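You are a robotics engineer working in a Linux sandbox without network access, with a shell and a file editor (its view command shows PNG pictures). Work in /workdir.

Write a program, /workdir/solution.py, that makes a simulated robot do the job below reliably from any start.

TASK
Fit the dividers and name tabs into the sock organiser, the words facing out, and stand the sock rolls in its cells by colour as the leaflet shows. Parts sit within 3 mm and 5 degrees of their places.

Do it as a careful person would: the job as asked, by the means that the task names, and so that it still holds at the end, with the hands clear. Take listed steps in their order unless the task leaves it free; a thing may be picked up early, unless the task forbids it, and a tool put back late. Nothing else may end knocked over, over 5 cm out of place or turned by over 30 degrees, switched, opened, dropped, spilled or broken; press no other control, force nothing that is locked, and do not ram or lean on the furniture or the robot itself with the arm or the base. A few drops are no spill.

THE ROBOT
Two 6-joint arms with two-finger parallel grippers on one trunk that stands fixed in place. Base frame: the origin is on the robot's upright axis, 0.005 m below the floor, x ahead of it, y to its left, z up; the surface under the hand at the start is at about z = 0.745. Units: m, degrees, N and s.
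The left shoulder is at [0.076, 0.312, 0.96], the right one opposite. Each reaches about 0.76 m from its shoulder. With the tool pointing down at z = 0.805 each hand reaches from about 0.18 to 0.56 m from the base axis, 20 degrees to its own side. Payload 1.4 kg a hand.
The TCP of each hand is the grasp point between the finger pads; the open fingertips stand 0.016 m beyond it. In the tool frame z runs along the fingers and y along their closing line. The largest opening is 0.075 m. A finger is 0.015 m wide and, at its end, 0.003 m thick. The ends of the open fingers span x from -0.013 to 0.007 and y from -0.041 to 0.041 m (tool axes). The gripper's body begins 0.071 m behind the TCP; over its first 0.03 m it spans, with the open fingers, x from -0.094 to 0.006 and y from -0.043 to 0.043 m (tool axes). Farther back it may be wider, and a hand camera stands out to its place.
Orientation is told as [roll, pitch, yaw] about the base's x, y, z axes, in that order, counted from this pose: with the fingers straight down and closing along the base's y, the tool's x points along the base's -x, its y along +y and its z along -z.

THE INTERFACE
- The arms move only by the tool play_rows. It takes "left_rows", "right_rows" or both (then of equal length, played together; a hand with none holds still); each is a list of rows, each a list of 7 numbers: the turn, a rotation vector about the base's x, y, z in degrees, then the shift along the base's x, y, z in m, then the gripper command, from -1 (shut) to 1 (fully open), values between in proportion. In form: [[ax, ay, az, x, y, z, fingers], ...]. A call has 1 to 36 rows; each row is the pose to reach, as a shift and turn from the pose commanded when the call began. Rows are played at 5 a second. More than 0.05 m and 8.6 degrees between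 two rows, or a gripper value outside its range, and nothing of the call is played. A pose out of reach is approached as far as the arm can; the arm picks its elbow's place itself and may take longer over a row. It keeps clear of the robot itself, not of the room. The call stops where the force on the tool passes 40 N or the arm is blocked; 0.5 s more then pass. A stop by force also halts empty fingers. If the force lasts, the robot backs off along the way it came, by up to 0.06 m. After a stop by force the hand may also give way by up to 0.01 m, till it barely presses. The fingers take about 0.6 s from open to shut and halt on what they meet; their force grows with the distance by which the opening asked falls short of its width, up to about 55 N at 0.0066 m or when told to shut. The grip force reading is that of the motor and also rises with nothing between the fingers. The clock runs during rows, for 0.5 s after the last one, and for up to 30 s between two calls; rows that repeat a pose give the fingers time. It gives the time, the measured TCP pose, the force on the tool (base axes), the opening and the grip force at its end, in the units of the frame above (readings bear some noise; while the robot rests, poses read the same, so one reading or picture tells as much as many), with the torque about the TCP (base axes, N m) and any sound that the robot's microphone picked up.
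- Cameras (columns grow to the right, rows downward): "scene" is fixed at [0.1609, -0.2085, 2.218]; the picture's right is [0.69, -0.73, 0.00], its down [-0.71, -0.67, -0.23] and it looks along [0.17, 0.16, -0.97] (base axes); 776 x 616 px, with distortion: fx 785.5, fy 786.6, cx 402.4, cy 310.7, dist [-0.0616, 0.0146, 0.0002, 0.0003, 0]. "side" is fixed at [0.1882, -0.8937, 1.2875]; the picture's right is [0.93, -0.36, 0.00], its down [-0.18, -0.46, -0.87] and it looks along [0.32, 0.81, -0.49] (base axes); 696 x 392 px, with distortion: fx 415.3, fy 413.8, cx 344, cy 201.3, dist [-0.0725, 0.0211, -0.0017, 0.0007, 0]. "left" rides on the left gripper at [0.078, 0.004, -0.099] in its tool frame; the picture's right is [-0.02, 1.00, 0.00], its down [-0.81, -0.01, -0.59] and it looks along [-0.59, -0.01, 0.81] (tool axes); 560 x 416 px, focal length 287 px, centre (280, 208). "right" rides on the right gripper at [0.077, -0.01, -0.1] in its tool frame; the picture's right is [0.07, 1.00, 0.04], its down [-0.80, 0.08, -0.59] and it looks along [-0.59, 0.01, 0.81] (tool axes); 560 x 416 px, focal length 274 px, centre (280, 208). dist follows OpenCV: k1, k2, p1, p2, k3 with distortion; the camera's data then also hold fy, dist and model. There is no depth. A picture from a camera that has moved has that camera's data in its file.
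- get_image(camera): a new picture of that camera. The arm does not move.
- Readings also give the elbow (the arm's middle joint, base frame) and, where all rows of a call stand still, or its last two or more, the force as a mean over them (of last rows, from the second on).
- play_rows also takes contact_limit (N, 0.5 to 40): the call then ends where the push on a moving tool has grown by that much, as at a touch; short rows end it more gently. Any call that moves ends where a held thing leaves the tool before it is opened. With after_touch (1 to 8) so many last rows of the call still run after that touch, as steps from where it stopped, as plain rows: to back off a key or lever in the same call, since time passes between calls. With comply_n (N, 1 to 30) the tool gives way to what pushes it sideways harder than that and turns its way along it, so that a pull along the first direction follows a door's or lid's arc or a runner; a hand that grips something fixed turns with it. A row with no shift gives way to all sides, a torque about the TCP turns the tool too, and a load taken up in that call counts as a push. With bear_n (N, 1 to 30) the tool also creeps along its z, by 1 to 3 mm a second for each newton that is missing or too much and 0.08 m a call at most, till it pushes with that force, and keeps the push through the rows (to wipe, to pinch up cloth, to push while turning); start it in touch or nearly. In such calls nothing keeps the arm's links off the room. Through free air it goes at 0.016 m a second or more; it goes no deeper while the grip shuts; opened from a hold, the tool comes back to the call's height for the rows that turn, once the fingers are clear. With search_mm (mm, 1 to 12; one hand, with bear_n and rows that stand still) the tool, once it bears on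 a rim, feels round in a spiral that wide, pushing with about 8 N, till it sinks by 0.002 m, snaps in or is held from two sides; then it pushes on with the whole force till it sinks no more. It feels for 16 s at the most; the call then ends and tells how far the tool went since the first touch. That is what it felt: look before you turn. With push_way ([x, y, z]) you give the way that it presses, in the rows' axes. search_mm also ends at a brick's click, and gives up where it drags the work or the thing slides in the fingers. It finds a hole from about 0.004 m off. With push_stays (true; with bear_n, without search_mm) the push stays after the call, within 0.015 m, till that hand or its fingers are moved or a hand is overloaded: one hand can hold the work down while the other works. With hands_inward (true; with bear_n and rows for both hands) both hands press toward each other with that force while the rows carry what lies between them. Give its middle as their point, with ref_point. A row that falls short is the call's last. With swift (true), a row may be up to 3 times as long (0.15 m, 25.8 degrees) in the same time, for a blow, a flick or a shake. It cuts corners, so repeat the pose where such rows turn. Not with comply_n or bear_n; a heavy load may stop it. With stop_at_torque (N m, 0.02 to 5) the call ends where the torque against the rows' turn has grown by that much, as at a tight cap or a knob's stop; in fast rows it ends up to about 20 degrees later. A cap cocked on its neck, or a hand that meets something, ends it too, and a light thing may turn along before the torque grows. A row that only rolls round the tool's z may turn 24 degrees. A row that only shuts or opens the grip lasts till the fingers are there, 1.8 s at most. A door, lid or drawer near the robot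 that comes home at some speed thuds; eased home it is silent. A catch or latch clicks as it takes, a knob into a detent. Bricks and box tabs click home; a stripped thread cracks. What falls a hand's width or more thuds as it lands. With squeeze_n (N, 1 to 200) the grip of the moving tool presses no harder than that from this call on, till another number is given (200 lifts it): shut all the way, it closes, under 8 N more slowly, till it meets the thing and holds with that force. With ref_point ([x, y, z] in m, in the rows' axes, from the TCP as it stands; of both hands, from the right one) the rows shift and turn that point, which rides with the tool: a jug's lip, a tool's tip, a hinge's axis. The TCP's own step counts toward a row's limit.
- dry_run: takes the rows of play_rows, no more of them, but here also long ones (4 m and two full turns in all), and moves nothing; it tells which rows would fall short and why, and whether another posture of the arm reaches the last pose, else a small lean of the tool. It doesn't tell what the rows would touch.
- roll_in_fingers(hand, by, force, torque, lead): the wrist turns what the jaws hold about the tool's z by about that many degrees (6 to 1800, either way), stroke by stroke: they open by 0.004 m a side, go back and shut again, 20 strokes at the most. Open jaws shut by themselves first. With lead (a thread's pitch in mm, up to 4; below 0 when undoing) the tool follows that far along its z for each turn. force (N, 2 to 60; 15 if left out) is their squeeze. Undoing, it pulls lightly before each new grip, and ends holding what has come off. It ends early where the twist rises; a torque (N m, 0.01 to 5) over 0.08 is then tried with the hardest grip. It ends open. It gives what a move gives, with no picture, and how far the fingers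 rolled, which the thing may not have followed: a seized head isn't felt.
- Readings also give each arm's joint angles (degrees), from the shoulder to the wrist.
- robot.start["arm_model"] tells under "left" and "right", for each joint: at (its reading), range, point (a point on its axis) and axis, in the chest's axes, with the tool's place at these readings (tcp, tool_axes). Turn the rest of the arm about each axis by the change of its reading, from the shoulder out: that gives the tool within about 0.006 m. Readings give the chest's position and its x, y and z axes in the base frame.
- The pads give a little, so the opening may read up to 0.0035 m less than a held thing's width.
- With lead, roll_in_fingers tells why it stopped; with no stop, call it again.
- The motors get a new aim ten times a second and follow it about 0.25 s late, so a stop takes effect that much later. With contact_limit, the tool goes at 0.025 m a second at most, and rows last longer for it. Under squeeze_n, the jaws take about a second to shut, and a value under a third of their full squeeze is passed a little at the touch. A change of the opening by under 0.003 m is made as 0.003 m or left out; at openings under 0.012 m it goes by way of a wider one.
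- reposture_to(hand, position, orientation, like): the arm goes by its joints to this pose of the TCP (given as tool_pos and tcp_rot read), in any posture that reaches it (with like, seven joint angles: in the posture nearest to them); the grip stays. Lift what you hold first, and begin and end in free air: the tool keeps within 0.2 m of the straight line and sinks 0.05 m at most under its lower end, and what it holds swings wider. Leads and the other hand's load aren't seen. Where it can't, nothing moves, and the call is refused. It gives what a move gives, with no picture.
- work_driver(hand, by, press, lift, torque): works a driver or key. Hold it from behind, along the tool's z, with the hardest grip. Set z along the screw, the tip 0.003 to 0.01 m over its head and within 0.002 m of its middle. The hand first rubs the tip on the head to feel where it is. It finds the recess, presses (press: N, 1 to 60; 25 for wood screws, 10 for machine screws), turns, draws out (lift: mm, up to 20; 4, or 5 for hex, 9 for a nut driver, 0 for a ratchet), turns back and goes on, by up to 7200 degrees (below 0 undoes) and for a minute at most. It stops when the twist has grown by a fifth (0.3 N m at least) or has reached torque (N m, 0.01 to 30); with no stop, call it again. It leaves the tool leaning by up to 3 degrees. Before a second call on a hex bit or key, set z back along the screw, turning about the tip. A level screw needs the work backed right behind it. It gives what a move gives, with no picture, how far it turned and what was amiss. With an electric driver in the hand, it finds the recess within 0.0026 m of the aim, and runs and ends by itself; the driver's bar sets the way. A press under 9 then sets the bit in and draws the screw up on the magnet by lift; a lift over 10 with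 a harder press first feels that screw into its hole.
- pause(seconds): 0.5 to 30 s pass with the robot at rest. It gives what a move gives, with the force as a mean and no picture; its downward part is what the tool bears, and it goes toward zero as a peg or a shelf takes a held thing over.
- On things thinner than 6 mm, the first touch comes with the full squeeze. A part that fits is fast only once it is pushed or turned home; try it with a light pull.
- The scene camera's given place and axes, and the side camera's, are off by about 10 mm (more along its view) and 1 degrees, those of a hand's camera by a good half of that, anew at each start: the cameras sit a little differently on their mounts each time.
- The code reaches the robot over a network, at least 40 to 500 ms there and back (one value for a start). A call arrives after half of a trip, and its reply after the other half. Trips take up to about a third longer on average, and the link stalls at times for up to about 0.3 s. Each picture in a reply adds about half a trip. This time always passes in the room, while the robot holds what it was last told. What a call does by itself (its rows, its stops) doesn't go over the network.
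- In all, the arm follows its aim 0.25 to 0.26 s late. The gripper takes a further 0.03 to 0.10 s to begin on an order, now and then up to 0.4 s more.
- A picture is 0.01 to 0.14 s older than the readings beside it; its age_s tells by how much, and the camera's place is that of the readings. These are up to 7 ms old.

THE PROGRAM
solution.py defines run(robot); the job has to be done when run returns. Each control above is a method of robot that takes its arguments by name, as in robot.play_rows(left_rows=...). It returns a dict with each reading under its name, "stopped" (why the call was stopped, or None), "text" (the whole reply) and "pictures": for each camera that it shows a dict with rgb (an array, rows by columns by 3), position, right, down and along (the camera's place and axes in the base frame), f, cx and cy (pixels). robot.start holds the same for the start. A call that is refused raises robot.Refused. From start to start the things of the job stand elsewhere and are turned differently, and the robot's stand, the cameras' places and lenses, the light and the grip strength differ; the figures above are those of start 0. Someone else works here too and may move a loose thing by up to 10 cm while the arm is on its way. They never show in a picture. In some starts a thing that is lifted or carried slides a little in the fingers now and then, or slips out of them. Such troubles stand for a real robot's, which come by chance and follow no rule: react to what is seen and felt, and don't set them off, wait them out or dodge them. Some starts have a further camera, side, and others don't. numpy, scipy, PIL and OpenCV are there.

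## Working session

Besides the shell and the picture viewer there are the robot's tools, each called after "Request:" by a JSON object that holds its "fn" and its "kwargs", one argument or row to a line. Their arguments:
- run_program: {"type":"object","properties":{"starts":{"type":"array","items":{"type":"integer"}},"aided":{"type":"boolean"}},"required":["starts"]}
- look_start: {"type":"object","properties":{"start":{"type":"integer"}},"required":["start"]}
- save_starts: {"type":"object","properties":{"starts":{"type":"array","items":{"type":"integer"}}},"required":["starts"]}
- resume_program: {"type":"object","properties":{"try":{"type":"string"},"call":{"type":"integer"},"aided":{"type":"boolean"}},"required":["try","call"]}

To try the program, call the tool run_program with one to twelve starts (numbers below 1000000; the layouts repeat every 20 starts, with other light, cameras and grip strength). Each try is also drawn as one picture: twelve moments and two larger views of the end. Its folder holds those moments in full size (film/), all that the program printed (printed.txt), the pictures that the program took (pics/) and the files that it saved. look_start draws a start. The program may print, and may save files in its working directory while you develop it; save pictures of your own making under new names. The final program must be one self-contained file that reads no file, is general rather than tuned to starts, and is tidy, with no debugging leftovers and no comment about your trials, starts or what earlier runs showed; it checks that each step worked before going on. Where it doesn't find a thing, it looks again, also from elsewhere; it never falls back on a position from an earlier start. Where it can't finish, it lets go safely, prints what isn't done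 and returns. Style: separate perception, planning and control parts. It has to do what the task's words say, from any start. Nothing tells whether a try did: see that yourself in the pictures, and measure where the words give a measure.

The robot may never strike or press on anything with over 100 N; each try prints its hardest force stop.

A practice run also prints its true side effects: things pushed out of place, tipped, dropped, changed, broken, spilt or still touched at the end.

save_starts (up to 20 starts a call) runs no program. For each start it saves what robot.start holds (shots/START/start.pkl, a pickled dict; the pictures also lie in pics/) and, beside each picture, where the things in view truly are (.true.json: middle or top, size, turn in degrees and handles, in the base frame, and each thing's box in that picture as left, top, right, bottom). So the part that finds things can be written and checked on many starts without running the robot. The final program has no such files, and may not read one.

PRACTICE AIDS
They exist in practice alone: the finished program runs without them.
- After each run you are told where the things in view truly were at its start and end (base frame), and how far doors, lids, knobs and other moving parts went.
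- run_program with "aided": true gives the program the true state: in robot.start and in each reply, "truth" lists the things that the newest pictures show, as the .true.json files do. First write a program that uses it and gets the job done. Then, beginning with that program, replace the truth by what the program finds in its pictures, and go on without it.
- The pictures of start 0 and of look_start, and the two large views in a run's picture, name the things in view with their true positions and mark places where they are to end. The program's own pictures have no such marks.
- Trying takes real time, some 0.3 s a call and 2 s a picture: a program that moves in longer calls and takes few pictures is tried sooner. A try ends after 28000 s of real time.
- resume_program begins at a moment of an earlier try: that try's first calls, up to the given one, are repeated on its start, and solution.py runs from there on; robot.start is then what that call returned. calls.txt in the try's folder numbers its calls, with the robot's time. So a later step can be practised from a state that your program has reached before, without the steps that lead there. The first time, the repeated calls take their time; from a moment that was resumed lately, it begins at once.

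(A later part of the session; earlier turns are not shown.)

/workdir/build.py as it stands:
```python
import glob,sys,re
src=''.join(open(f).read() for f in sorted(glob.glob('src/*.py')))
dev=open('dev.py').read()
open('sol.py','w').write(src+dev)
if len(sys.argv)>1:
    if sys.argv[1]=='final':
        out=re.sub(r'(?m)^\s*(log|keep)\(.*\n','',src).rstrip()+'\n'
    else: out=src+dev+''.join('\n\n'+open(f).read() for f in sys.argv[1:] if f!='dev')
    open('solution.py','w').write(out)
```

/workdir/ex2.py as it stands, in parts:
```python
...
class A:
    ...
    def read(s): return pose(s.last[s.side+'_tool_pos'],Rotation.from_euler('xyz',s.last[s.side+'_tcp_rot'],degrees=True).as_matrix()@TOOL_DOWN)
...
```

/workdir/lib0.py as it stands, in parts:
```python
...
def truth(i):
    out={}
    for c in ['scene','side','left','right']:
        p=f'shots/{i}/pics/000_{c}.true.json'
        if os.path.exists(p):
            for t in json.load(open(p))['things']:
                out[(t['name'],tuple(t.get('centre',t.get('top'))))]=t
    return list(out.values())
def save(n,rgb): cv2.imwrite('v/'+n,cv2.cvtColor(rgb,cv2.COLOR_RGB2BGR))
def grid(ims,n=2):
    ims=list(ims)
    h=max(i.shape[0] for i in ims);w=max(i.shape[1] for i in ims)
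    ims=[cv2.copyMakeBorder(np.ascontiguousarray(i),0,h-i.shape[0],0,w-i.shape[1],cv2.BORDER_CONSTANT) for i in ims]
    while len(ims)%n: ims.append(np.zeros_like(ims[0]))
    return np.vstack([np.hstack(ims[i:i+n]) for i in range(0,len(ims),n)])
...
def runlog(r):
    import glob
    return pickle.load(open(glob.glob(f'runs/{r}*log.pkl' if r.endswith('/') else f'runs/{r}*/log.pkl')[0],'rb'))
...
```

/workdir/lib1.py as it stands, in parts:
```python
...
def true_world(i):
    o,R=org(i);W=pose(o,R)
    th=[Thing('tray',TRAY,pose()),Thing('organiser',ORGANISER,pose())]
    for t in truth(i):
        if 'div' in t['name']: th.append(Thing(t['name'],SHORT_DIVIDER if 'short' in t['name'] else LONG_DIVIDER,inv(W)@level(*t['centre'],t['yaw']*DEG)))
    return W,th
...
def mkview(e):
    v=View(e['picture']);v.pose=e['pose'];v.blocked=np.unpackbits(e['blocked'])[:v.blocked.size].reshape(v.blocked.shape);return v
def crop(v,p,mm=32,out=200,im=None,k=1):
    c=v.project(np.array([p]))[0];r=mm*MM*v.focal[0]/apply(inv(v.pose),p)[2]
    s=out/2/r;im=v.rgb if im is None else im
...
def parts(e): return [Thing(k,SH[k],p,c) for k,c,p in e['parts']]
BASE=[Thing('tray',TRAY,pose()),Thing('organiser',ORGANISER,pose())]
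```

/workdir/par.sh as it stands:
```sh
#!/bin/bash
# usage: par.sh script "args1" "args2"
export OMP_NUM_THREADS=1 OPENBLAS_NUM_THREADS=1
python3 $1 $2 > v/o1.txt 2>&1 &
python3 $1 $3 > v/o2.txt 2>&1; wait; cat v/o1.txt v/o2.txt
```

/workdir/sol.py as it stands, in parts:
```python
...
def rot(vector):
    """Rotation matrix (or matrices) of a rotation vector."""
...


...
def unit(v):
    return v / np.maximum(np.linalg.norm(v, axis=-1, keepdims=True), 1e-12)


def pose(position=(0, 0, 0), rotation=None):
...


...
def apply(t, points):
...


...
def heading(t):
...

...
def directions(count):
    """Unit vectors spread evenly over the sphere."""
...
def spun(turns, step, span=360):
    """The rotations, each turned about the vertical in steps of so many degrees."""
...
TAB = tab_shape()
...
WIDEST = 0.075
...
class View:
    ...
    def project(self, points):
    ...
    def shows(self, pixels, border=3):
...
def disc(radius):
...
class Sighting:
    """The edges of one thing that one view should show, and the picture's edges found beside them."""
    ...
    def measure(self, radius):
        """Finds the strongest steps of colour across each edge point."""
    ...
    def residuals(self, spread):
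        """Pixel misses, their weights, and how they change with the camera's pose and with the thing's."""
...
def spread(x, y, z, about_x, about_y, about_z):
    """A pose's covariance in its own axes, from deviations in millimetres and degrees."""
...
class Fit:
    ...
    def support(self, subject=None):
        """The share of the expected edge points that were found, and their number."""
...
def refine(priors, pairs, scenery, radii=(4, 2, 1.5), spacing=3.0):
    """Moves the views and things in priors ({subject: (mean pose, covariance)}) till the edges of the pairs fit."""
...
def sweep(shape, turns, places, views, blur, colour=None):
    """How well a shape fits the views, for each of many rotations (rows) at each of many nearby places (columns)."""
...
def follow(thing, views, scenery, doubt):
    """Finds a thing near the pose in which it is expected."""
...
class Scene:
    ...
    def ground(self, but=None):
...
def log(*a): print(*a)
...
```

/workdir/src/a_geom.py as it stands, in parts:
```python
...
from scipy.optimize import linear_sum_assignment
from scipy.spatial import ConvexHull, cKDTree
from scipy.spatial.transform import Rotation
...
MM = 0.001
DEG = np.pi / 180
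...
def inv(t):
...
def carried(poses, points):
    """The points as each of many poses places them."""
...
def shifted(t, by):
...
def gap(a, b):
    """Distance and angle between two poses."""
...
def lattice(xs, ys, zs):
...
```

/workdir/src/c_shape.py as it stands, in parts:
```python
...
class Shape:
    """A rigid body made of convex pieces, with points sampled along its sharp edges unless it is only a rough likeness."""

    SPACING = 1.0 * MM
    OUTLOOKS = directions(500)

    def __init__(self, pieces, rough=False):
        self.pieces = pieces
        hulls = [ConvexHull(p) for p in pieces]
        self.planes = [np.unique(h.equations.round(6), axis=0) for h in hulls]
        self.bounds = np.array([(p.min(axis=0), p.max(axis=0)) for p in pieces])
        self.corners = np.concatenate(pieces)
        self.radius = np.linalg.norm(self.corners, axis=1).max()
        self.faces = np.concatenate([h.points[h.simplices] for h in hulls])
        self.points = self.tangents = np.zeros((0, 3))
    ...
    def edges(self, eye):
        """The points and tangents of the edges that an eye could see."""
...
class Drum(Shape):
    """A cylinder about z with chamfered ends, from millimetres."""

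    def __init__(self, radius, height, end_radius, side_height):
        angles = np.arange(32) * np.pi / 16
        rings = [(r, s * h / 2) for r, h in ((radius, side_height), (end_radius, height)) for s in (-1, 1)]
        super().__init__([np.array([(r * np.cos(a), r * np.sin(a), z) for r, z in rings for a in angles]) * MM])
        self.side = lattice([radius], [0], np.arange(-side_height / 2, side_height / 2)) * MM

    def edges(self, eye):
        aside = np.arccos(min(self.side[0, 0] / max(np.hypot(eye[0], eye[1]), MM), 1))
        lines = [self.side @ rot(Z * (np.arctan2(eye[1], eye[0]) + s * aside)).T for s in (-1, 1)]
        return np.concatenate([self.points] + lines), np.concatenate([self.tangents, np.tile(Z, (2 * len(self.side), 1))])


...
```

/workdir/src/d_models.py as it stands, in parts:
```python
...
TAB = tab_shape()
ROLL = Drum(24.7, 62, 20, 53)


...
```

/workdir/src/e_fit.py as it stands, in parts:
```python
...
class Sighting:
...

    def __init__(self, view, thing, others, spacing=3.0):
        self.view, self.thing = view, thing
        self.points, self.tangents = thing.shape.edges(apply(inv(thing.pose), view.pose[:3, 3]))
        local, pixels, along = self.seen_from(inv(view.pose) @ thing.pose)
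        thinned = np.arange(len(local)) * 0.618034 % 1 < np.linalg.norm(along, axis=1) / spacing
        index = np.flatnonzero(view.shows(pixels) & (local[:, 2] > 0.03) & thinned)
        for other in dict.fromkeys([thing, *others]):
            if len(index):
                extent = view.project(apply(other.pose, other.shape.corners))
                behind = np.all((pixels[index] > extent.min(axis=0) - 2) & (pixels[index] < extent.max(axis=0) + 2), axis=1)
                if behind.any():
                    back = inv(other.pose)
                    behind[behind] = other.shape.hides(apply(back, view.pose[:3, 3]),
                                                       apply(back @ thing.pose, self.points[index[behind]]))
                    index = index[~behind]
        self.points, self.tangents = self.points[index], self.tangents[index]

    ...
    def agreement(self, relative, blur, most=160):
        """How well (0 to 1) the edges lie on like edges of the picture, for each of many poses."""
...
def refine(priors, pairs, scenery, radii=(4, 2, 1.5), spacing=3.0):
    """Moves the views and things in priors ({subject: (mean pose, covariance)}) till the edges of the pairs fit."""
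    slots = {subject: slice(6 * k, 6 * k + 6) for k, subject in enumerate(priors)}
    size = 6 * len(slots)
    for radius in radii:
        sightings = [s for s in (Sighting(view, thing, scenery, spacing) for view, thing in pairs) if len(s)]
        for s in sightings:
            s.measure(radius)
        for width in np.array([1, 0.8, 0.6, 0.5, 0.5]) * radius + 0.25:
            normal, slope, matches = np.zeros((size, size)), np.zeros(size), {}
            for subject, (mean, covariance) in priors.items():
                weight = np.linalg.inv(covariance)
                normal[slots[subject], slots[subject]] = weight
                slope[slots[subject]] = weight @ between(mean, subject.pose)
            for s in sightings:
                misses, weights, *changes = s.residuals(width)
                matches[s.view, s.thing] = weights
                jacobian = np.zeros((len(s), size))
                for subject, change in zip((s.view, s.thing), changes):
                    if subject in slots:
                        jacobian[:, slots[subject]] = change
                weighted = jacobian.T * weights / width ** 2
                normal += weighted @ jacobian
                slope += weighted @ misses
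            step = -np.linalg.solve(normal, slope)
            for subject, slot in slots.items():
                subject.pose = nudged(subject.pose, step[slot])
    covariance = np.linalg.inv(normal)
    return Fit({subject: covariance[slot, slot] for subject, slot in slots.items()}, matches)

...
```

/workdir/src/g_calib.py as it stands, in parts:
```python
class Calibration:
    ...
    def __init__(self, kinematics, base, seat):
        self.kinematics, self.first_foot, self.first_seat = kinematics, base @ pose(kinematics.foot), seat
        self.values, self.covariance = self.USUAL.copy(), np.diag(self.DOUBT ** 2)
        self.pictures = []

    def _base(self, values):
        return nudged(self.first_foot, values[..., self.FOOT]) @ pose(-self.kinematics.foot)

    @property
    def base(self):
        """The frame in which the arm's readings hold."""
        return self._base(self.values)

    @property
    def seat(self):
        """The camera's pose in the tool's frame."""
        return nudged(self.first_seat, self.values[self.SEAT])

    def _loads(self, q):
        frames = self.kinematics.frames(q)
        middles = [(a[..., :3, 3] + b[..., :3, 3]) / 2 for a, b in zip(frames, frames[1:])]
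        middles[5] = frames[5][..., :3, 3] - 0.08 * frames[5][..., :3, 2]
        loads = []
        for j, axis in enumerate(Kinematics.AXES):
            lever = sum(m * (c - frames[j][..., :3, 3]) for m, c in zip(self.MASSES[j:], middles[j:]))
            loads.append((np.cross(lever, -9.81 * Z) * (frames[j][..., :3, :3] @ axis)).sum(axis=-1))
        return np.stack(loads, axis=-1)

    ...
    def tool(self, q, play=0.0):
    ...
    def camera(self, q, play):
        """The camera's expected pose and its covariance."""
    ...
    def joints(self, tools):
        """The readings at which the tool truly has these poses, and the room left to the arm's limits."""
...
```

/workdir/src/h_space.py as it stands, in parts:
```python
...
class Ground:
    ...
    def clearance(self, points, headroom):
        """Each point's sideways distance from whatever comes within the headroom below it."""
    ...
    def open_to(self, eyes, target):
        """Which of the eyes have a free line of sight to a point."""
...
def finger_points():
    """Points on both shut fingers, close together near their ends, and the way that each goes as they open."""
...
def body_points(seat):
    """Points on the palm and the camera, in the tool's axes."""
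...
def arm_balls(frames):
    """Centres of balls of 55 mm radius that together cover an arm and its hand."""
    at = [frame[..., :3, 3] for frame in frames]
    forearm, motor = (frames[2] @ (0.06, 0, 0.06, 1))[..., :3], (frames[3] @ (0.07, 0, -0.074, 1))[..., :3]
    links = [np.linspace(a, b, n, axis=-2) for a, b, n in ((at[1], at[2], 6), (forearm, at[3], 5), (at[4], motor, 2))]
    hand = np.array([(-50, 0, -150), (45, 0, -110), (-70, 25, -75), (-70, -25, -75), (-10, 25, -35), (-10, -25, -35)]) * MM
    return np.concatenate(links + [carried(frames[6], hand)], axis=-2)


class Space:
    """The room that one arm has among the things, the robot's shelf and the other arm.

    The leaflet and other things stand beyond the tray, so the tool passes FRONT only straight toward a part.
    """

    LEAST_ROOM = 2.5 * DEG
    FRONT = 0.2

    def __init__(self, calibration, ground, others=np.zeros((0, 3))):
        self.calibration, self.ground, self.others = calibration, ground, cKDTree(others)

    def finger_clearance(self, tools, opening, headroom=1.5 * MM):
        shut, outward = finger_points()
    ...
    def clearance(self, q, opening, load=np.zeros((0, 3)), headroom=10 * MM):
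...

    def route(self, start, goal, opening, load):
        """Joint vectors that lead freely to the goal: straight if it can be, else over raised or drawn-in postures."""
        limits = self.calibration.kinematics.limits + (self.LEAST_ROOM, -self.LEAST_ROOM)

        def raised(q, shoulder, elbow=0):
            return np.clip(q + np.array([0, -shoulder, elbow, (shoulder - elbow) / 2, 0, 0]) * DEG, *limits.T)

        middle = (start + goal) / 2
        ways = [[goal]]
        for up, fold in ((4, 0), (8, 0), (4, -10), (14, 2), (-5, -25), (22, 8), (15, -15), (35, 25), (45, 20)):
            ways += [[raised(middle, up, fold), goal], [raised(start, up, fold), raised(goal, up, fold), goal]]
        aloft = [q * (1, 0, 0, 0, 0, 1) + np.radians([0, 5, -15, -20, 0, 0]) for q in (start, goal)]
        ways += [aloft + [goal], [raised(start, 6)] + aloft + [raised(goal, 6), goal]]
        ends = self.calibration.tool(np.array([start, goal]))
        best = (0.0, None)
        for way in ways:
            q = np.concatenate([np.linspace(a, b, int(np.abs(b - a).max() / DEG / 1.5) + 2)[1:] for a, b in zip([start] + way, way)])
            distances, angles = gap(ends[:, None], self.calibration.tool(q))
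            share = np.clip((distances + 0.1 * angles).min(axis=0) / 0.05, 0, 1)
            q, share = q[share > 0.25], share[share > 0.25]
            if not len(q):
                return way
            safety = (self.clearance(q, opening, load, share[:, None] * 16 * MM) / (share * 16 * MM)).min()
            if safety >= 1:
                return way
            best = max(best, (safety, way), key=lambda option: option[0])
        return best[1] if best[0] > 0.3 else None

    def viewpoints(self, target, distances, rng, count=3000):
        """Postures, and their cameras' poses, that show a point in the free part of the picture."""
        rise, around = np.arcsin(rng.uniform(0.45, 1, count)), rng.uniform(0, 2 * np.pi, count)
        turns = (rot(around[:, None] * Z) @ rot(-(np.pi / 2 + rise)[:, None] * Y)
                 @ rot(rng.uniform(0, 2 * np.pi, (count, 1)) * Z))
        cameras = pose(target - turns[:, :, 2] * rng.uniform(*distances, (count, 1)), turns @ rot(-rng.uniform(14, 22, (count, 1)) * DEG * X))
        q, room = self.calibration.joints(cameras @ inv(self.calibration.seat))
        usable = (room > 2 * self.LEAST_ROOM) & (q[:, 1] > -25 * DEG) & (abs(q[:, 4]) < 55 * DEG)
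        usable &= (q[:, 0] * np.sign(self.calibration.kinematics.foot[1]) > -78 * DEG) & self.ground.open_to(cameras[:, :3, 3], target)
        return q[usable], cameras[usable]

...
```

```bash
cd /workdir && python3 - <<'E'
s=open('src/h_space.py').read()
s=s.replace("(45, 0, -110), (-70, 25","(55, 0, -110), (-70, 25")
a=s.index('    def route(self');b=s.index('    def viewpoints')
s=s[:a]+'''    def lowest(self, tools, load=np.zeros((0, 3))):
        """The height of the lowest point of an open hand and of its load."""
        shut, outward = finger_points()
        points = np.concatenate([(shut + WIDEST * outward)[::9], body_points(self.calibration.seat)[::3], load[::3]])
        return carried(tools, points)[..., 2].min(axis=-1)

    def is_easy(self, q):
        """Which postures keep well away from the joints' limits and from the robot's trunk."""
        outward = q[:, 0] * np.sign(self.calibration.kinematics.foot[1])
        return (self.calibration.kinematics.room(q) > self.LEAST_ROOM) & (q[:, 1] > -25 * DEG) & (outward > -78 * DEG)

    def _toll(self, a, b, ends, opening, load):
        """What it costs that the straight way between two postures is tight or low; less is asked near the route's ends."""
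        q = np.linspace(a, b, int(np.abs(b - a).max() / DEG / 1.5) + 2)
        tools = self.calibration.tool(q)
        distances, angles = gap(ends[:, None], tools)
        aside = np.linalg.norm(tools[:, :2, 3] - ends[:, None, :2, 3], axis=-1) + 0.05 * angles
        wanted = np.minimum((self.lowest(ends, load)[:, None] + aside - 0.01).min(axis=0), self.cruise)
        share = np.clip((distances + 0.1 * angles).min(axis=0) / 0.05, 0, 1)
        q, margin = q[share > 0.25], share[share > 0.25] * 0.016
        safety = (self.clearance(q, opening, load, margin[:, None]) / margin).min() if len(q) else 1
        return 6 * max(1 - safety, 0) + 100 * max((wanted - self.lowest(tools, load)).max(), 0) if safety > 0.3 else np.inf

    def _waypoints(self, start, goal, rng):
        lifts = lattice([0, 0.03, 0.07], [0], [0.015, 0.045, 0.09])
        lifted, room = self.calibration.joints(shifted(self.calibration.tool(np.array([start, goal]))[:, None], lifts))
        raises = np.radians([(0, -up, fold, (up - fold) / 2, 0, 0) for up, fold in ((4, 0), (8, 0), (4, -10), (14, 2), (25, 10))])
        raised = np.linspace(start, goal, 3)[:, None] + raises
        aloft = [q * (1, 0, 0, 0, 0, 1) + np.radians([0, 5, -15, -20, 0, 0]) for q in (start, goal)]
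        q = np.concatenate([lifted[room > 0], *raised, aloft, np.linspace(start, goal, 30) + rng.normal(size=(30, 6)) * 15 * DEG])
        return q[self.is_easy(q)]

    def route(self, start, goal, opening, load, rng):
        """Joint vectors that lead freely to the goal, or None. Links between waypoints are checked only as they are needed."""
        ends, between_them = self.calibration.tool(np.array([start, goal])), self._waypoints(start, goal, rng)
        nodes = np.vstack([start, goal, between_them[self.clearance(between_them, opening, load) > 2 * MM]])
        costs = np.abs(nodes[:, None] - nodes).max(axis=-1) + 0.15
        checked, best = set(), (np.inf, None)
        while len(checked) < (150 if best[1] is None else 25):
            totals, previous = dijkstra(costs, indices=1, return_predecessors=True)
            if totals[0] >= best[0] - 0.1:
                break
            path = [0]
            while path[-1] != 1:
                path.append(previous[path[-1]])
            for a, b in zip(path, path[1:]):
                if frozenset((a, b)) not in checked:
                    checked.add(frozenset((a, b)))
                    costs[[a, b], [b, a]] += self._toll(nodes[a], nodes[b], ends, opening, load)
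            best = min(best, (costs[path[:-1], path[1:]].sum(), nodes[path[1:]]), key=lambda option: option[0])
        return best[1]

'''+s[b:]
s=s.replace('''        usable = (room > 2 * self.LEAST_ROOM) & (q[:, 1] > -25 * DEG) & (abs(q[:, 4]) < 55 * DEG)
        usable &= (q[:, 0] * np.sign(self.calibration.kinematics.foot[1]) > -78 * DEG) & self.ground.open_to(cameras[:, :3, 3], target)
''','''        usable = (room > 2 * self.LEAST_ROOM) & self.is_easy(q) & (abs(q[:, 4]) < 55 * DEG)
        usable &= (self.lowest(tools) > self.cruise) & self.ground.open_to(cameras[:, :3, 3], target)
''').replace('''        q, room = self.calibration.joints(cameras @ inv(self.calibration.seat))
''','''        tools = cameras @ inv(self.calibration.seat)
        q, room = self.calibration.joints(tools)
''').replace('''ground, cKDTree(others)
''','''ground, cKDTree(others)
        self.cruise = 0.078 + 2.5 * calibration.doubt
''').replace('''so the tool passes FRONT only straight toward a part.
''','''so the tool passes FRONT only straight toward a part.
    Parts may be unfound or moved, so hands cruise above the height of the tallest.
''')
open('src/h_space.py','w').write(s)
s=open('src/a_geom.py').read()
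s=s.replace("from scipy.spatial import Conv","from scipy.sparse.csgraph import dijkstra\nfrom scipy.spatial import Conv")
open('src/a_geom.py','w').write(s)
s=open('src/g_calib.py').read()
s=s.replace('''    def _loads(self, q):''','''    @property
    def doubt(self):
        """About how far off the hand's place may still be."""
        return np.sqrt(np.diag(self.camera(np.radians([0, 30, 10, -50, 0, 0]), np.zeros(6))[1])[:3].max())

    def _loads(self, q):''')
open('src/g_calib.py','w').write(s)
E
python3 build.py; cat t26.py; cat t28.py
```

```text
from lib1 import *
import sol,sys
sol.log=lambda *a:None
R=pickle.load(open('v/rolls.pkl','rb'));TP=pickle.load(open('v/tabposes.pkl','rb'));rng=np.random.default_rng(0)
for i in map(int,sys.argv[1:]):
    W,th,cal=ideal(i);th+=[Thing('roll',ROLL,pose(p),c) for c,p in R[i]];t0=time.time()
    for t in truth(i):
        if 'tab' in t['name']:
            c=t['name'].split()[0];p=apply(inv(W),t['centre'])
            th.append(Thing('tab',TAB,TP.get((i,c),pose(p,rot(Z*t['yaw']*DEG)@rot(-X*np.pi/2))),c))
    done=[];slots=sum(leaflet(),[]);line=''
    for k,s in enumerate(slots):
        m=None
        C=[t for t in th if t.shape is s.shape and t.colour==s.colour and t not in done]
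        if not C: continue
        for part in C:
            txt=''
            for _ in range(3):
                G=Ground([t for t in th if t is not part]);P=Planner(part,{a:Space(cal[a],G) for a in cal})
                m=P.move_to(s.pose,[o.pose for o in slots[k+1:] if o.shape is s.shape][-2:])
                if m is None: break
                txt+=f'{m.arm[0]}{tilt(m.take.tool)}/{tilt(m.leave.tool)}:{m.take.cost+m.leave.cost:.1f}'+('' if m.place is s.pose else '>');part.pose=m.place
                if m.place is s.pose: break
            if m: break
        line+=' '+(txt if m else f'FAIL({s.name},{P.can_take()},{part.pose[:3,3].round(2)})')+(' |' if k in(2,4,7) else '');part.pose=s.pose;done.append(part)
    print(i,W[:2,3],round(time.time()-t0),line,flush=True)
from lib1 import *
import sol,sys
sol.log=lambda *a:None
R=pickle.load(open('v/rolls.pkl','rb'));rng=np.random.default_rng(0);slots=sum(leaflet(),[]);w=handling(TAB)
for i in map(int,sys.argv[1:]):
    W,th,cal=ideal(i);th=th[:2]+[Thing('d',s.shape,s.pose) for s in slots[:5]]+[Thing('roll',ROLL,pose(p),c) for c,p in R[i]];t0=time.time();G=Ground(th);line=''
    for s,sg in zip(slots[5:8],(-1,1,-1)):
        part=Thing('tab',TAB,pose((rng.uniform(-.12,.12),-.465,.0013),rot(Z*rng.uniform(0,7))@rot(sg*X*np.pi/2)));txt='\n   '+('up ' if sg<0 else 'dn ')
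        for _ in range(5):
            P=Planner(part,{a:Space(cal[a],G) for a in cal});m=P.move_to(s.pose,perches())
            if m is None: txt+=f'FAIL {P.can_take()}';break
            k=np.flatnonzero((w.grips==m.grip).all((1,2)))[0];rel=mmdeg(between(m.place,m.leave.tool@inv(m.grip)))
            txt+=f"{m.arm[0]}{'A' if m.width>.02 else 'B'} {tilt(m.take.tool)}/{tilt(m.leave.tool)} {m.take.cost:.1f}+{w.weakness[k]:.1f}+{m.leave.cost:.1f} d{rel[2]:.0f},{-rel[3]:.0f} @{(m.place[:3,3]/MM).round().astype(int).tolist()}; ";part.pose=m.place
            if m.place is s.pose: break
        line+=txt
    print(i,W[:2,3],round(time.time()-t0),line,flush=True)
```

```bash
cd /workdir && python3 - <<'E'
from lib1 import *
print([(i,round(true_world(i)[0][0,3]*1000),round(true_world(i)[0][1,3]*1000),round(heading(true_world(i)[0])/DEG)) for i in range(20)])
E
./par.sh t28.py "0 1 2 3" "10 13 8 19"
```

```text
[(0, 494, -10, -6), (1, 362, -66, -7), (2, 437, 66, -4), (3, 491, 76, 2), (4, 400, 93, 5), (5, 511, -7, -6), (6, 434, 20, -1), (7, 454, 19, 0), (8, 448, 55, -6), (9, 454, 33, 7), (10, 406, 105, 6), (11, 522, 22, 2), (12, 428, 78, -2), (13, 451, 21, 0), (14, 417, -45, 6), (15, 431, 19, -2), (16, 394, -14, -2), (17, 427, 74, -2), (18, 499, 21, 2), (19, 480, 64, -1)]
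0 [ 0.49 -0.01] 12 
   up rA 50/40 0.4+1.2+1.1 d6,-0 @[-136, 67, 44]; 
   dn rA 35/55 0.3+1.0+1.6 d9,-0 @[0, -390, 17]; rB 0/0 0.4+0.4+0.4 d0,-0 @[-136, 0, 44]; 
   up rA 0/0 0.2+0.7+0.1 d0,-0 @[-110, -325, 7]; rA 35/55 0.2+1.0+1.6 d9,-0 @[-136, -67, 44]; 
1 [ 0.36 -0.07] 30 
   up rA 0/0 0.5+0.7+0.1 d0,-0 @[100, -155, 7]; rA 50/40 0.3+1.2+0.9 d6,-0 @[-85, -390, 17]; rB 0/0 0.4+0.4+0.4 d0,-0 @[-136, 67, 44]; 
   dn rA 0/0 0.1+0.7+0.1 d0,-0 @[100, -155, 7]; rA 50/40 0.3+1.2+0.9 d6,-0 @[-85, -390, 17]; rB 10/10 0.5+0.4+0.4 d0,-0 @[-136, 0, 44]; 
   up rA 0/0 0.1+0.6+0.1 d0,-0 @[100, -325, 7]; rA 50/40 0.4+1.2+0.9 d6,-0 @[-85, -390, 17]; rB 30/30 0.4+0.4+1.7 d6,-0 @[-136, -67, 44]; 
2 [0.44 0.07] 35 
   up rA 0/0 0.1+0.6+0.1 d0,-0 @[-110, -325, 7]; rA 35/55 0.2+1.0+5.2 d9,-0 @[-136, 67, 44]; 
   dn rA 0/0 0.2+0.7+0.1 d0,-0 @[-110, -325, 7]; rA 35/55 0.2+1.0+1.6 d9,-0 @[0, -390, 17]; rB 10/10 0.4+0.4+0.4 d0,-0 @[-136, 0, 44]; 
   up rA 15/15 0.1+0.6+0.1 d0,-0 @[-110, -325, 7]; rA 35/55 0.2+1.0+1.6 d9,-0 @[0, -390, 17]; rB 0/0 0.4+0.4+0.4 d0,-0 @[-136, -67, 44]; 
3 [0.49 0.08] 16 
   up rA 35/55 0.2+1.0+1.6 d9,-0 @[-136, 67, 44]; 
   dn rA 0/0 0.1+0.7+0.1 d0,-0 @[-110, -325, 7]; rA 35/55 0.2+1.5+1.0 d6,-0 @[-85, -390, 17]; rB 10/10 0.4+0.4+0.4 d0,-0 @[-136, 0, 44]; 
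   up rA 15/15 0.3+0.6+0.1 d0,-0 @[-110, -325, 7]; rA 35/55 0.2+1.0+1.6 d9,-0 @[-136, -67, 44]; 
10 [0.41 0.1 ] 32 
   up rA 0/0 0.3+0.6+0.1 d0,-0 @[-110, -325, 7]; rA 35/55 0.2+1.4+1.2 d6,-0 @[0, -390, 17]; rB 20/20 0.4+0.4+0.4 d0,-0 @[-136, 67, 44]; 
   dn rA 35/55 0.2+1.0+1.6 d9,-0 @[0, -390, 17]; rB 10/10 0.4+0.4+0.4 d0,-0 @[-136, 0, 44]; 
   up rA 0/0 0.2+0.6+0.1 d0,-0 @[-110, -325, 7]; rA 35/55 0.2+1.4+1.2 d6,-0 @[0, -390, 17]; rB 0/0 0.4+0.4+0.4 d0,-0 @[-136, -67, 44]; 
13 [0.45 0.02] 25 
   up rA 30/30 0.4+0.6+0.2 d0,0 @[-110, -325, 7]; rA 30/60 0.2+1.2+2.9 d9,-0 @[-136, 67, 44]; 
   dn rA 0/0 0.1+0.7+0.1 d0,-0 @[-110, -325, 7]; rA 35/55 0.2+1.5+1.1 d6,-0 @[0, -390, 17]; rB 0/0 0.4+0.4+0.4 d0,-0 @[-136, 0, 44]; 
   up rA 30/60 0.8+1.1+3.4 d9,-0 @[-136, -67, 44]; 
8 [0.45 0.06] 31 
   up rA 0/0 0.1+0.6+0.1 d0,-0 @[-110, -325, 7]; rA 30/60 0.2+1.0+1.9 d9,-0 @[-136, 67, 44]; 
   dn rA 0/0 0.2+0.7+0.1 d0,-0 @[-110, -325, 7]; rA 35/55 0.2+1.0+1.7 d9,-0 @[0, -390, 17]; rB 10/10 0.4+0.4+0.4 d0,-0 @[-136, 0, 44]; 
   up rA 15/15 0.1+0.6+0.1 d0,-0 @[-110, -325, 7]; rA 35/55 0.2+1.0+1.7 d9,-0 @[0, -390, 17]; rB 0/0 0.4+0.4+0.4 d0,-0 @[-136, -67, 44]; 
19 [0.48 0.06] 14 
   up rA 30/60 0.2+1.0+1.7 d9,-0 @[-136, 67, 44]; 
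   dn rA 30/60 0.6+1.0+2.0 d9,-0 @[-85, -390, 17]; rB 10/10 0.4+0.4+0.4 d0,-0 @[-136, 0, 44]; 
   up rA 15/15 0.3+0.6+0.1 d0,-0 @[-110, -325, 7]; rA 30/60 0.2+1.0+1.6 d9,-0 @[-136, -67, 44]; 
```

```bash
cd /workdir && cat > t34.py <<'E'
from lib1 import *
import sol,sys,copy
def sweep2(shape, turns, places, views, blur, sal=None):
    sol.likeness=lambda c,col:c
    for v in views: v.__dict__['colours']=sal
    return sweep(shape,turns,places,views,blur,sal is not None)
TURNS=np.concatenate([spun(rot(X*np.pi/2)[None],10,180),spun(np.eye(3)[None],10,180),spun(rot(Y*np.pi/2)[None],10,180)])
for e in pickle.load(open('v/scenes.pkl','rb'))[int(sys.argv[1]):int(sys.argv[2])]:
    v=mkview(e);W,th=true_world(e['i']);t0=time.time()
    T=[(t['name'][0],apply(inv(W),t['centre'])) for t in truth(e['i']) if 'tab' in t['name']]
    T=[t for t in T if v.shows(v.project(t[1]+lattice([-.02,.02],[-.02,.02],[0]))).all()]
    m=np.zeros_like(v.blocked)
    for t in th:
        px=np.rint(v.project(apply(t.pose,Sighting(v,t,th,.7).points))).astype(int);m[px[:,1],px[:,0]]=1
    lg=np.log(cv2.GaussianBlur(v.rgb,(0,0),.7)+12.).astype(np.float32);bg=np.log(cv2.medianBlur(v.rgb,51)+12.).astype(np.float32);d=lg-bg
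    sal=np.tanh(np.linalg.norm(d-d.mean(2,keepdims=True),axis=2)/.2)
    line=''
    for mode in range(4):
        w=copy.copy(v)
        if mode&1: w.blocked=v.blocked|cv2.dilate(m,disc(1))
        P=[];S=[]
        for x in np.arange(-.2,.27,.12):
            for y in np.arange(-.59,-.12,.12):
                p=lattice(x+np.arange(0,.12,.002),y+np.arange(0,.12,.002),[.008]);P.append(p);S.append(sweep2(TAB,TURNS,p,[w],.002,sal if mode&2 else None).max(0))
        P=np.concatenate(P);S=np.concatenate(S);F=[]
        for k in range(40):
            b=S.argmax();F.append((S[b],P[b]));S[np.linalg.norm(P-P[b],axis=1)<.022]=0
        line+=' | '+' '.join(c+str(next((k for k,f in enumerate(F) if np.hypot(*(f[1]-p)[:2])<.012),99)).ljust(2) for c,p in T)
    print(e['i'],line,round(time.time()-t0,1))
E
./par.sh t34.py "0 10" "10 20"
```

```text
0  | y99 o8  g12 | y37 o0  g5  | y5  o4  g0  | y2  o1  g0  1.7
1  | o0  | o99 | o0  | o99 1.7
2  | y99 o99 g3  | y99 o99 g9  | y1  o3  g0  | y1  o2  g0  1.6
3  | y0  o1  g2  | y99 o99 g11 | y1  o0  g2  | y7  o6  g0  1.5
4  | y5  o9  g0  | y99 o99 g1  | y1  o2  g0  | y3  o18 g0  1.6
5  | y2  o12 g6  | y8  o29 g12 | y1  o2  g0  | y0  o2  g1  1.8
6  | y10 o0  g18 | y7  o8  g2  | y2  o0  g1  | y1  o3  g0  2.0
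7  | y15 o99 g99 | y35 o22 g99 | y0  o1  g2  | y12 o1  g0  1.5
8  | y99 o18 g99 | y99 o99 g39 | y13 o3  g6  | y5  o0  g1  1.6
9  | y2  o15 g0  | y1  o16 g0  | y1  o2  g0  | y1  o2  g0  1.7
10  | o29 | o5  | o0  | o0  1.5
11  | y1  o0  g5  | y0  o26 g11 | y2  o0  g1  | y0  o3  g1  1.6
12  | y0  o5  | y1  o99 | y0  o1  | y1  o36 1.6
13  | y22 o0  g3  | y17 o0  g2  | y3  o0  g1  | y99 o0  g1  1.5
14  | y1  o34 g99 | y2  o7  g34 | y0  o1  g4  | y2  o0  g4  1.6
15  | y8  o1  g3  | y3  o7  g0  | y2  o1  g0  | y1  o5  g0  1.6
16  | y0  o99 | y1  o29 | y0  o3  | y0  o1  1.6
17  | y99 o99 g99 | y99 o99 g99 | y9  o99 g6  | y24 o99 g0  1.6
18  | y0  o29 g19 | y4  o99 g6  | y0  o9  g1  | y1  o99 g0  1.5
19  | y31 o26 g39 | y99 o16 g22 | y3  o35 g2  | y29 o21 g0  1.3
```

```bash
cd /workdir && cat > t35.py <<'E'
from lib1 import *
import sys
# presence statistics
rng=np.random.default_rng(0);R={}
def presence(t,v,scen):
    s=Sighting(v,t,scen,2)
    if len(s)<25: return None
    a=t.pose;f=refine({t:(a,spread(1,1,1,1,1,1))},[(v,t)],scen,(2,1.5),2);t.pose=a
    return f.support()[0]
for r in sys.argv[1:]:
    L=runlog(r)
    for n in [0]+list(range(1,53,2)):
        e=L[n];v=mkview(e);P=parts(L[max(n,19)]);scen=BASE+P
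        for t in P:
            if t.pose[2,3]>.04: continue
            d=np.linalg.norm(v.pose[:3,3]-t.pose[:3,3]);key=(t.kind.split()[-1],'scene' if d>.9 else 'near' if d<.3 else 'far' if d<.5 else None)
            if key[1] is None: continue
            a=presence(t,v,scen);p=t.pose;g=rng.uniform(0,7);t.pose=shifted(p,rng.uniform(.015,.06)*np.array([np.cos(g),np.sin(g),0]));b=presence(t,v,scen);t.pose=p
            if a is not None: R.setdefault(key+('true',),[]).append(a)
            if b is not None: R.setdefault(key+('moved',),[]).append(b)
for k in sorted(R): print(k,len(R[k]),np.percentile(R[k],[0,2,10,50,90,98,100]))
E
./par.sh t35.py "013_start2 013_start13" "013_start15 013_start18"
```

```text
('divider', 'far', 'moved') 54 [0.03 0.04 0.06 0.17 0.42 0.53 0.64]
('divider', 'far', 'true') 53 [0.45 0.56 0.61 0.74 0.84 0.91 0.92]
('divider', 'near', 'moved') 67 [0.03 0.04 0.07 0.13 0.44 0.58 0.82]
('divider', 'near', 'true') 69 [0.62 0.63 0.66 0.78 0.86 0.9  0.91]
('divider', 'scene', 'moved') 10 [0.08 0.08 0.09 0.17 0.39 0.51 0.54]
('divider', 'scene', 'true') 10 [0.59 0.59 0.6  0.74 0.78 0.81 0.82]
('roll', 'far', 'moved') 140 [0.03 0.08 0.13 0.25 0.37 0.43 0.46]
('roll', 'far', 'true') 154 [0.3  0.39 0.46 0.6  0.71 0.76 0.8 ]
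('roll', 'near', 'moved') 62 [0.01 0.03 0.08 0.19 0.29 0.46 0.49]
('roll', 'near', 'true') 54 [0.2  0.29 0.34 0.48 0.59 0.67 0.75]
('roll', 'scene', 'moved') 24 [0.07 0.08 0.12 0.18 0.21 0.34 0.35]
('roll', 'scene', 'true') 24 [0.29 0.31 0.34 0.5  0.6  0.62 0.62]
('tab', 'far', 'moved') 9 [0.11 0.11 0.12 0.19 0.31 0.37 0.39]
('tab', 'far', 'true') 10 [0.63 0.64 0.67 0.7  0.8  0.82 0.82]
('tab', 'near', 'moved') 5 [0.12 0.12 0.12 0.21 0.23 0.24 0.24]
('tab', 'near', 'true') 7 [0.62 0.63 0.64 0.75 0.8  0.81 0.81]
('tab', 'scene', 'moved') 6 [0.05 0.06 0.07 0.16 0.29 0.34 0.35]
('tab', 'scene', 'true') 6 [0.52 0.54 0.59 0.73 0.77 0.78 0.78]
('divider', 'far', 'moved') 59 [0.03 0.04 0.05 0.18 0.41 0.6  0.64]
('divider', 'far', 'true') 56 [0.49 0.51 0.53 0.65 0.76 0.84 0.85]
('divider', 'near', 'moved') 67 [0.01 0.01 0.04 0.15 0.33 0.6  0.73]
('divider', 'near', 'true') 67 [0.48 0.5  0.54 0.64 0.78 0.81 0.83]
('divider', 'scene', 'moved') 10 [0.1  0.1  0.11 0.28 0.47 0.59 0.62]
('divider', 'scene', 'true') 10 [0.61 0.61 0.61 0.69 0.78 0.81 0.82]
('roll', 'far', 'moved') 165 [0.02 0.07 0.12 0.2  0.3  0.41 0.53]
('roll', 'far', 'true') 162 [0.2  0.27 0.43 0.56 0.68 0.73 0.75]
('roll', 'near', 'moved') 53 [0.02 0.05 0.1  0.18 0.27 0.31 0.33]
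('roll', 'near', 'true') 51 [0.27 0.33 0.35 0.44 0.59 0.68 0.68]
('roll', 'scene', 'moved') 24 [0.06 0.06 0.07 0.09 0.19 0.26 0.28]
('roll', 'scene', 'true') 24 [0.26 0.3  0.37 0.49 0.58 0.61 0.63]
('tab', 'far', 'moved') 8 [0.08 0.08 0.08 0.14 0.26 0.32 0.33]
('tab', 'far', 'true') 8 [0.39 0.41 0.5  0.63 0.7  0.72 0.72]
('tab', 'near', 'moved') 8 [0.09 0.09 0.09 0.14 0.18 0.21 0.22]
('tab', 'near', 'true') 8 [0.5  0.51 0.53 0.63 0.72 0.74 0.75]
('tab', 'scene', 'moved') 6 [0.04 0.04 0.07 0.14 0.24 0.26 0.26]
('tab', 'scene', 'true') 6 [0.57 0.57 0.58 0.64 0.73 0.78 0.79]
```

```bash
cd /workdir && cat > t36.py <<'E'
from lib1 import *
ims=[]
for r,n in (('013_start13',65),('013_start13',67),('013_start13',68),('013_start13',107),('013_start18',119),('013_start18',122),('013_start18',124),('013_start18',125)):
    L=runlog(r);e=L[n];v=mkview(e);P=parts(e);Q=parts(L[n+(2 if n not in(124,125) else -2)])
    t=max(zip(P,Q),key=lambda p:gap(p[0].pose,p[1].pose)[0])[0]
    f=follow(t,[v],BASE+P,spread(2,2,1,1,1,1))
    p=t.pose[:3,3];out=390;mm=48;im=crop(v,p,mm,out);c=v.project(np.array([p]))[0];s=out/2/(mm*MM*v.focal[0]/apply(inv(v.pose),p)[2])
    S=Sighting(v,t,BASE+P,3);S.measure(1.5);w=S.residuals(1)[1]
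    for (x,y),k in zip((v.project(apply(t.pose,S.points))-c)*s+out/2,w): cv2.circle(im,(int(round(x)),int(round(y))),2,(0,255,0) if k>.4 else (255,0,255),-1)
    ims.append(im)
save('a.png',grid(ims,4))
E
python3 t36.py
```

```text
(no output)
```

View /workdir/v/a.png

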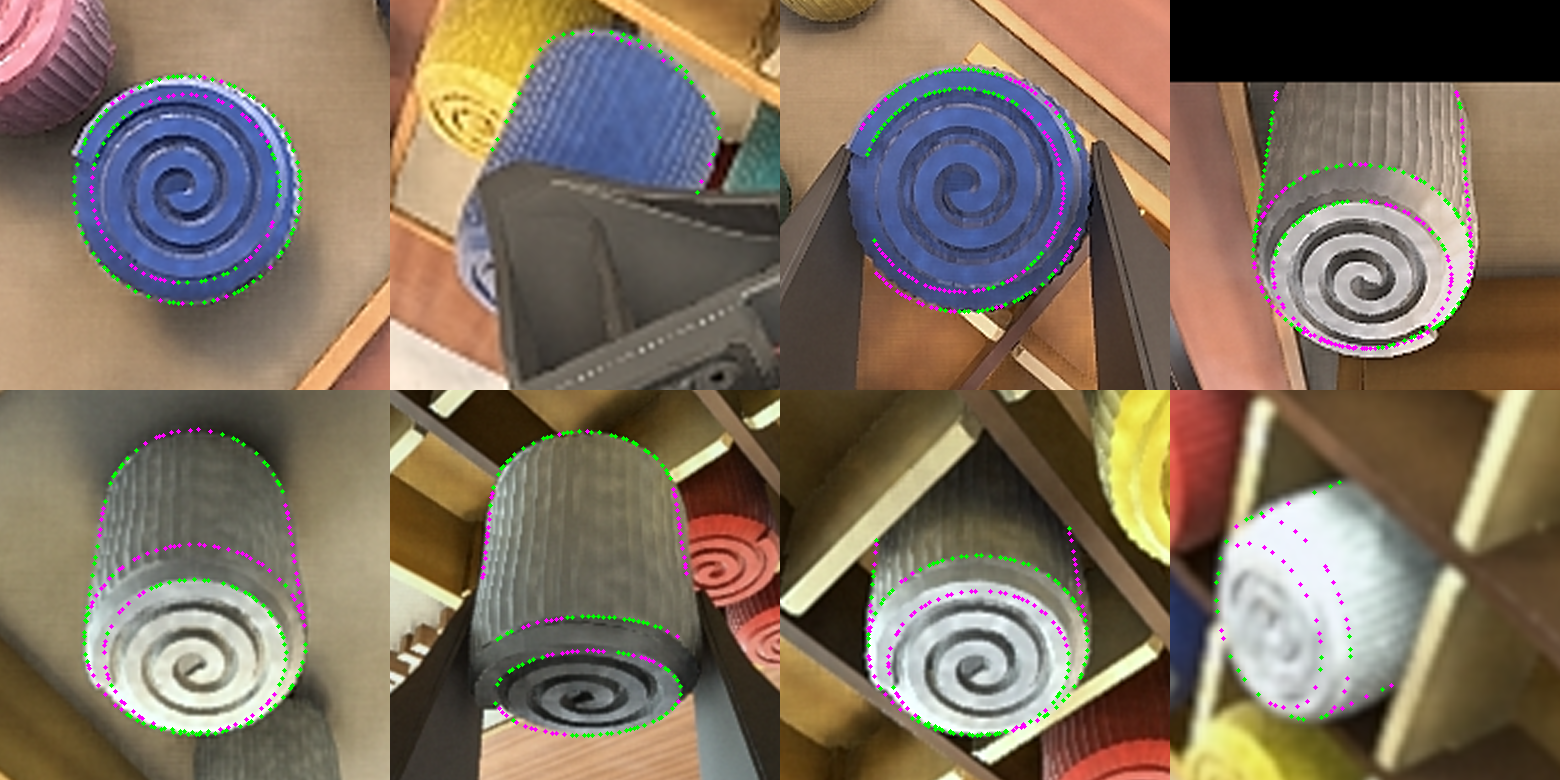

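```bash
cd /workdir && python3 - <<'E'
import re
def sub(f,a,b,n=1):
    s=open('src/'+f).read();assert a in s,(f,a);open('src/'+f,'w').write(s.replace(a,b) if n==0 else s.replace(a,b,n))
open('ed.py','w').write('''def sub(f,a,b,n=1):
    s=open('src/'+f).read();assert a in s,(f,a);open('src/'+f,'w').write(s.replace(a,b) if n==0 else s.replace(a,b,n))
def cut(f,a,b,new):
    s=open('src/'+f).read();i=s.index(a);j=s.index(b,i+1) if b else len(s);open('src/'+f,'w').write(s[:i]+new+s[j:])
''')
sub('c_shape.py','''    OUTLOOKS = directions(500)
''','''    OUTLOOKS = directions(500)
    WOBBLE = 0.0
''')
sub('c_shape.py','''    """A cylinder about z with chamfered ends, from millimetres."""
''','''    """A cylinder about z with chamfered ends and a slightly uneven outline, from millimetres."""

    WOBBLE = 1.0 * MM
''')
sub('e_fit.py','''    def __init__(self, view, thing, others, spacing=3.0):
        self.view, self.thing = view, thing
        self.points, self.tangents = thing.shape.edges(apply(inv(thing.pose), view.pose[:3, 3]))
''','''    def __init__(self, view, thing, others, spacing=3.0, marks=None):
        self.view, self.thing = view, thing
        eye = apply(inv(thing.pose), view.pose[:3, 3])
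        self.points, self.tangents = marks or thing.shape.edges(eye)
        self.wobble = thing.shape.WOBBLE * view.focal[0] / max(np.linalg.norm(eye), 0.1)
''')
sub('e_fit.py','''            s.measure(radius)''','''            s.measure(round(2 * np.hypot(radius, s.wobble)) / 2)''')
sub('e_fit.py','''s.residuals(width)''','''s.residuals(np.hypot(width, s.wobble))''')
sub('e_fit.py','''weights / width ** 2''','''weights / (width ** 2 + s.wobble ** 2)''')
sub('d_models.py','''ROLL = Drum(24.7, 62, 20, 53)
''','''ROLL = Drum(25, 62, 20, 53)


def spiral_marks():
    """Points on a roll's ends, and the way that its winding runs there."""
    turns = rot(np.arange(40)[:, None] * np.pi / 20 * Z)
    points = carried(pose(rotation=turns), lattice([6, 9, 12, 15], [0], [-31, 31]) * MM).reshape(-1, 3)
    return points, unit(np.cross(Z, points))


def letter_marks(side, heights):
    """Points on one of a tab's faces, and the way that the upright strokes of a word would run there."""
    points = lattice(np.arange(-12, 13), [side * 7.3], heights) * MM
    return points, np.tile(Z, (len(points), 1))


SPIRAL = spiral_marks()
WORD = letter_marks(-1, np.arange(-6, 1))
BLANK = tuple(map(np.concatenate, zip(letter_marks(-1, np.arange(6, 11)), letter_marks(1, np.arange(-3, 11)))))
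''')
E
cat >> src/f_find.py <<'E'
def texture(thing, views, scenery, marks):
    """How well (0 to 1) the views show like edges at the marks on a thing, and how many of the marks they see."""
    sightings = [s for s in (Sighting(view, thing, scenery, 2, marks) for view in views) if len(s)]
    count = sum(map(len, sightings))
    return sum(len(s) * s.agreement(inv(s.view.pose) @ thing.pose, np.hypot(1.5, s.wobble)) for s in sightings) / max(count, 1), count


E
python3 build.py; sed -i 's/return f.support()\[0\]/return f.support()[0] if t.shape is not ROLL else (f.support()[0],(lambda x:x[0] if x[1]>10 else np.nan)(texture(t,[v],scen,SPIRAL)))/; s/if t.pose\[2,3\]>.04: continue/if t.shape is not ROLL: continue/; s/np.percentile(R\[k\],\[0,2,10,50,90,98,100\])/np.nanpercentile(np.c_[R[k],np.mean(R[k],axis=1)],[0,2,10,50,90,98,100],axis=0).T/' t35.py;  python3 t35.py 013_start2 013_start13 013_start15 013_start18
```

```text
('roll', 'far', 'moved') 305 [[0.05 0.08 0.15 0.26 0.4  0.46 0.67]
 [0.02 0.06 0.13 0.34 0.54 0.64 0.74]
 [0.04 0.1  0.17 0.31 0.44 0.52 0.55]]
('roll', 'far', 'true') 315 [[0.24 0.33 0.5  0.63 0.74 0.78 0.83]
 [0.33 0.4  0.46 0.62 0.75 0.81 0.84]
 [0.38 0.44 0.52 0.63 0.71 0.75 0.77]]
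('roll', 'near', 'moved') 107 [[0.02 0.05 0.09 0.21 0.37 0.47 0.51]
 [0.06 0.07 0.13 0.26 0.44 0.54 0.68]
 [0.07 0.09 0.13 0.23 0.4  0.48 0.56]]
('roll', 'near', 'true') 106 [[0.26 0.32 0.41 0.56 0.69 0.78 0.8 ]
 [0.13 0.45 0.6  0.72 0.79 0.82 0.85]
 [0.33 0.42 0.5  0.65 0.72 0.74 0.76]]
('roll', 'scene', 'moved') 48 [[0.04 0.04 0.08 0.16 0.24 0.3  0.31]
 [0.04 0.06 0.08 0.19 0.34 0.4  0.43]
 [0.07 0.07 0.09 0.19 0.29 0.33 0.33]]
('roll', 'scene', 'true') 48 [[0.3  0.32 0.39 0.51 0.6  0.65 0.66]
 [0.4  0.4  0.44 0.61 0.69 0.73 0.77]
 [0.41 0.41 0.43 0.56 0.63 0.64 0.68]]
```

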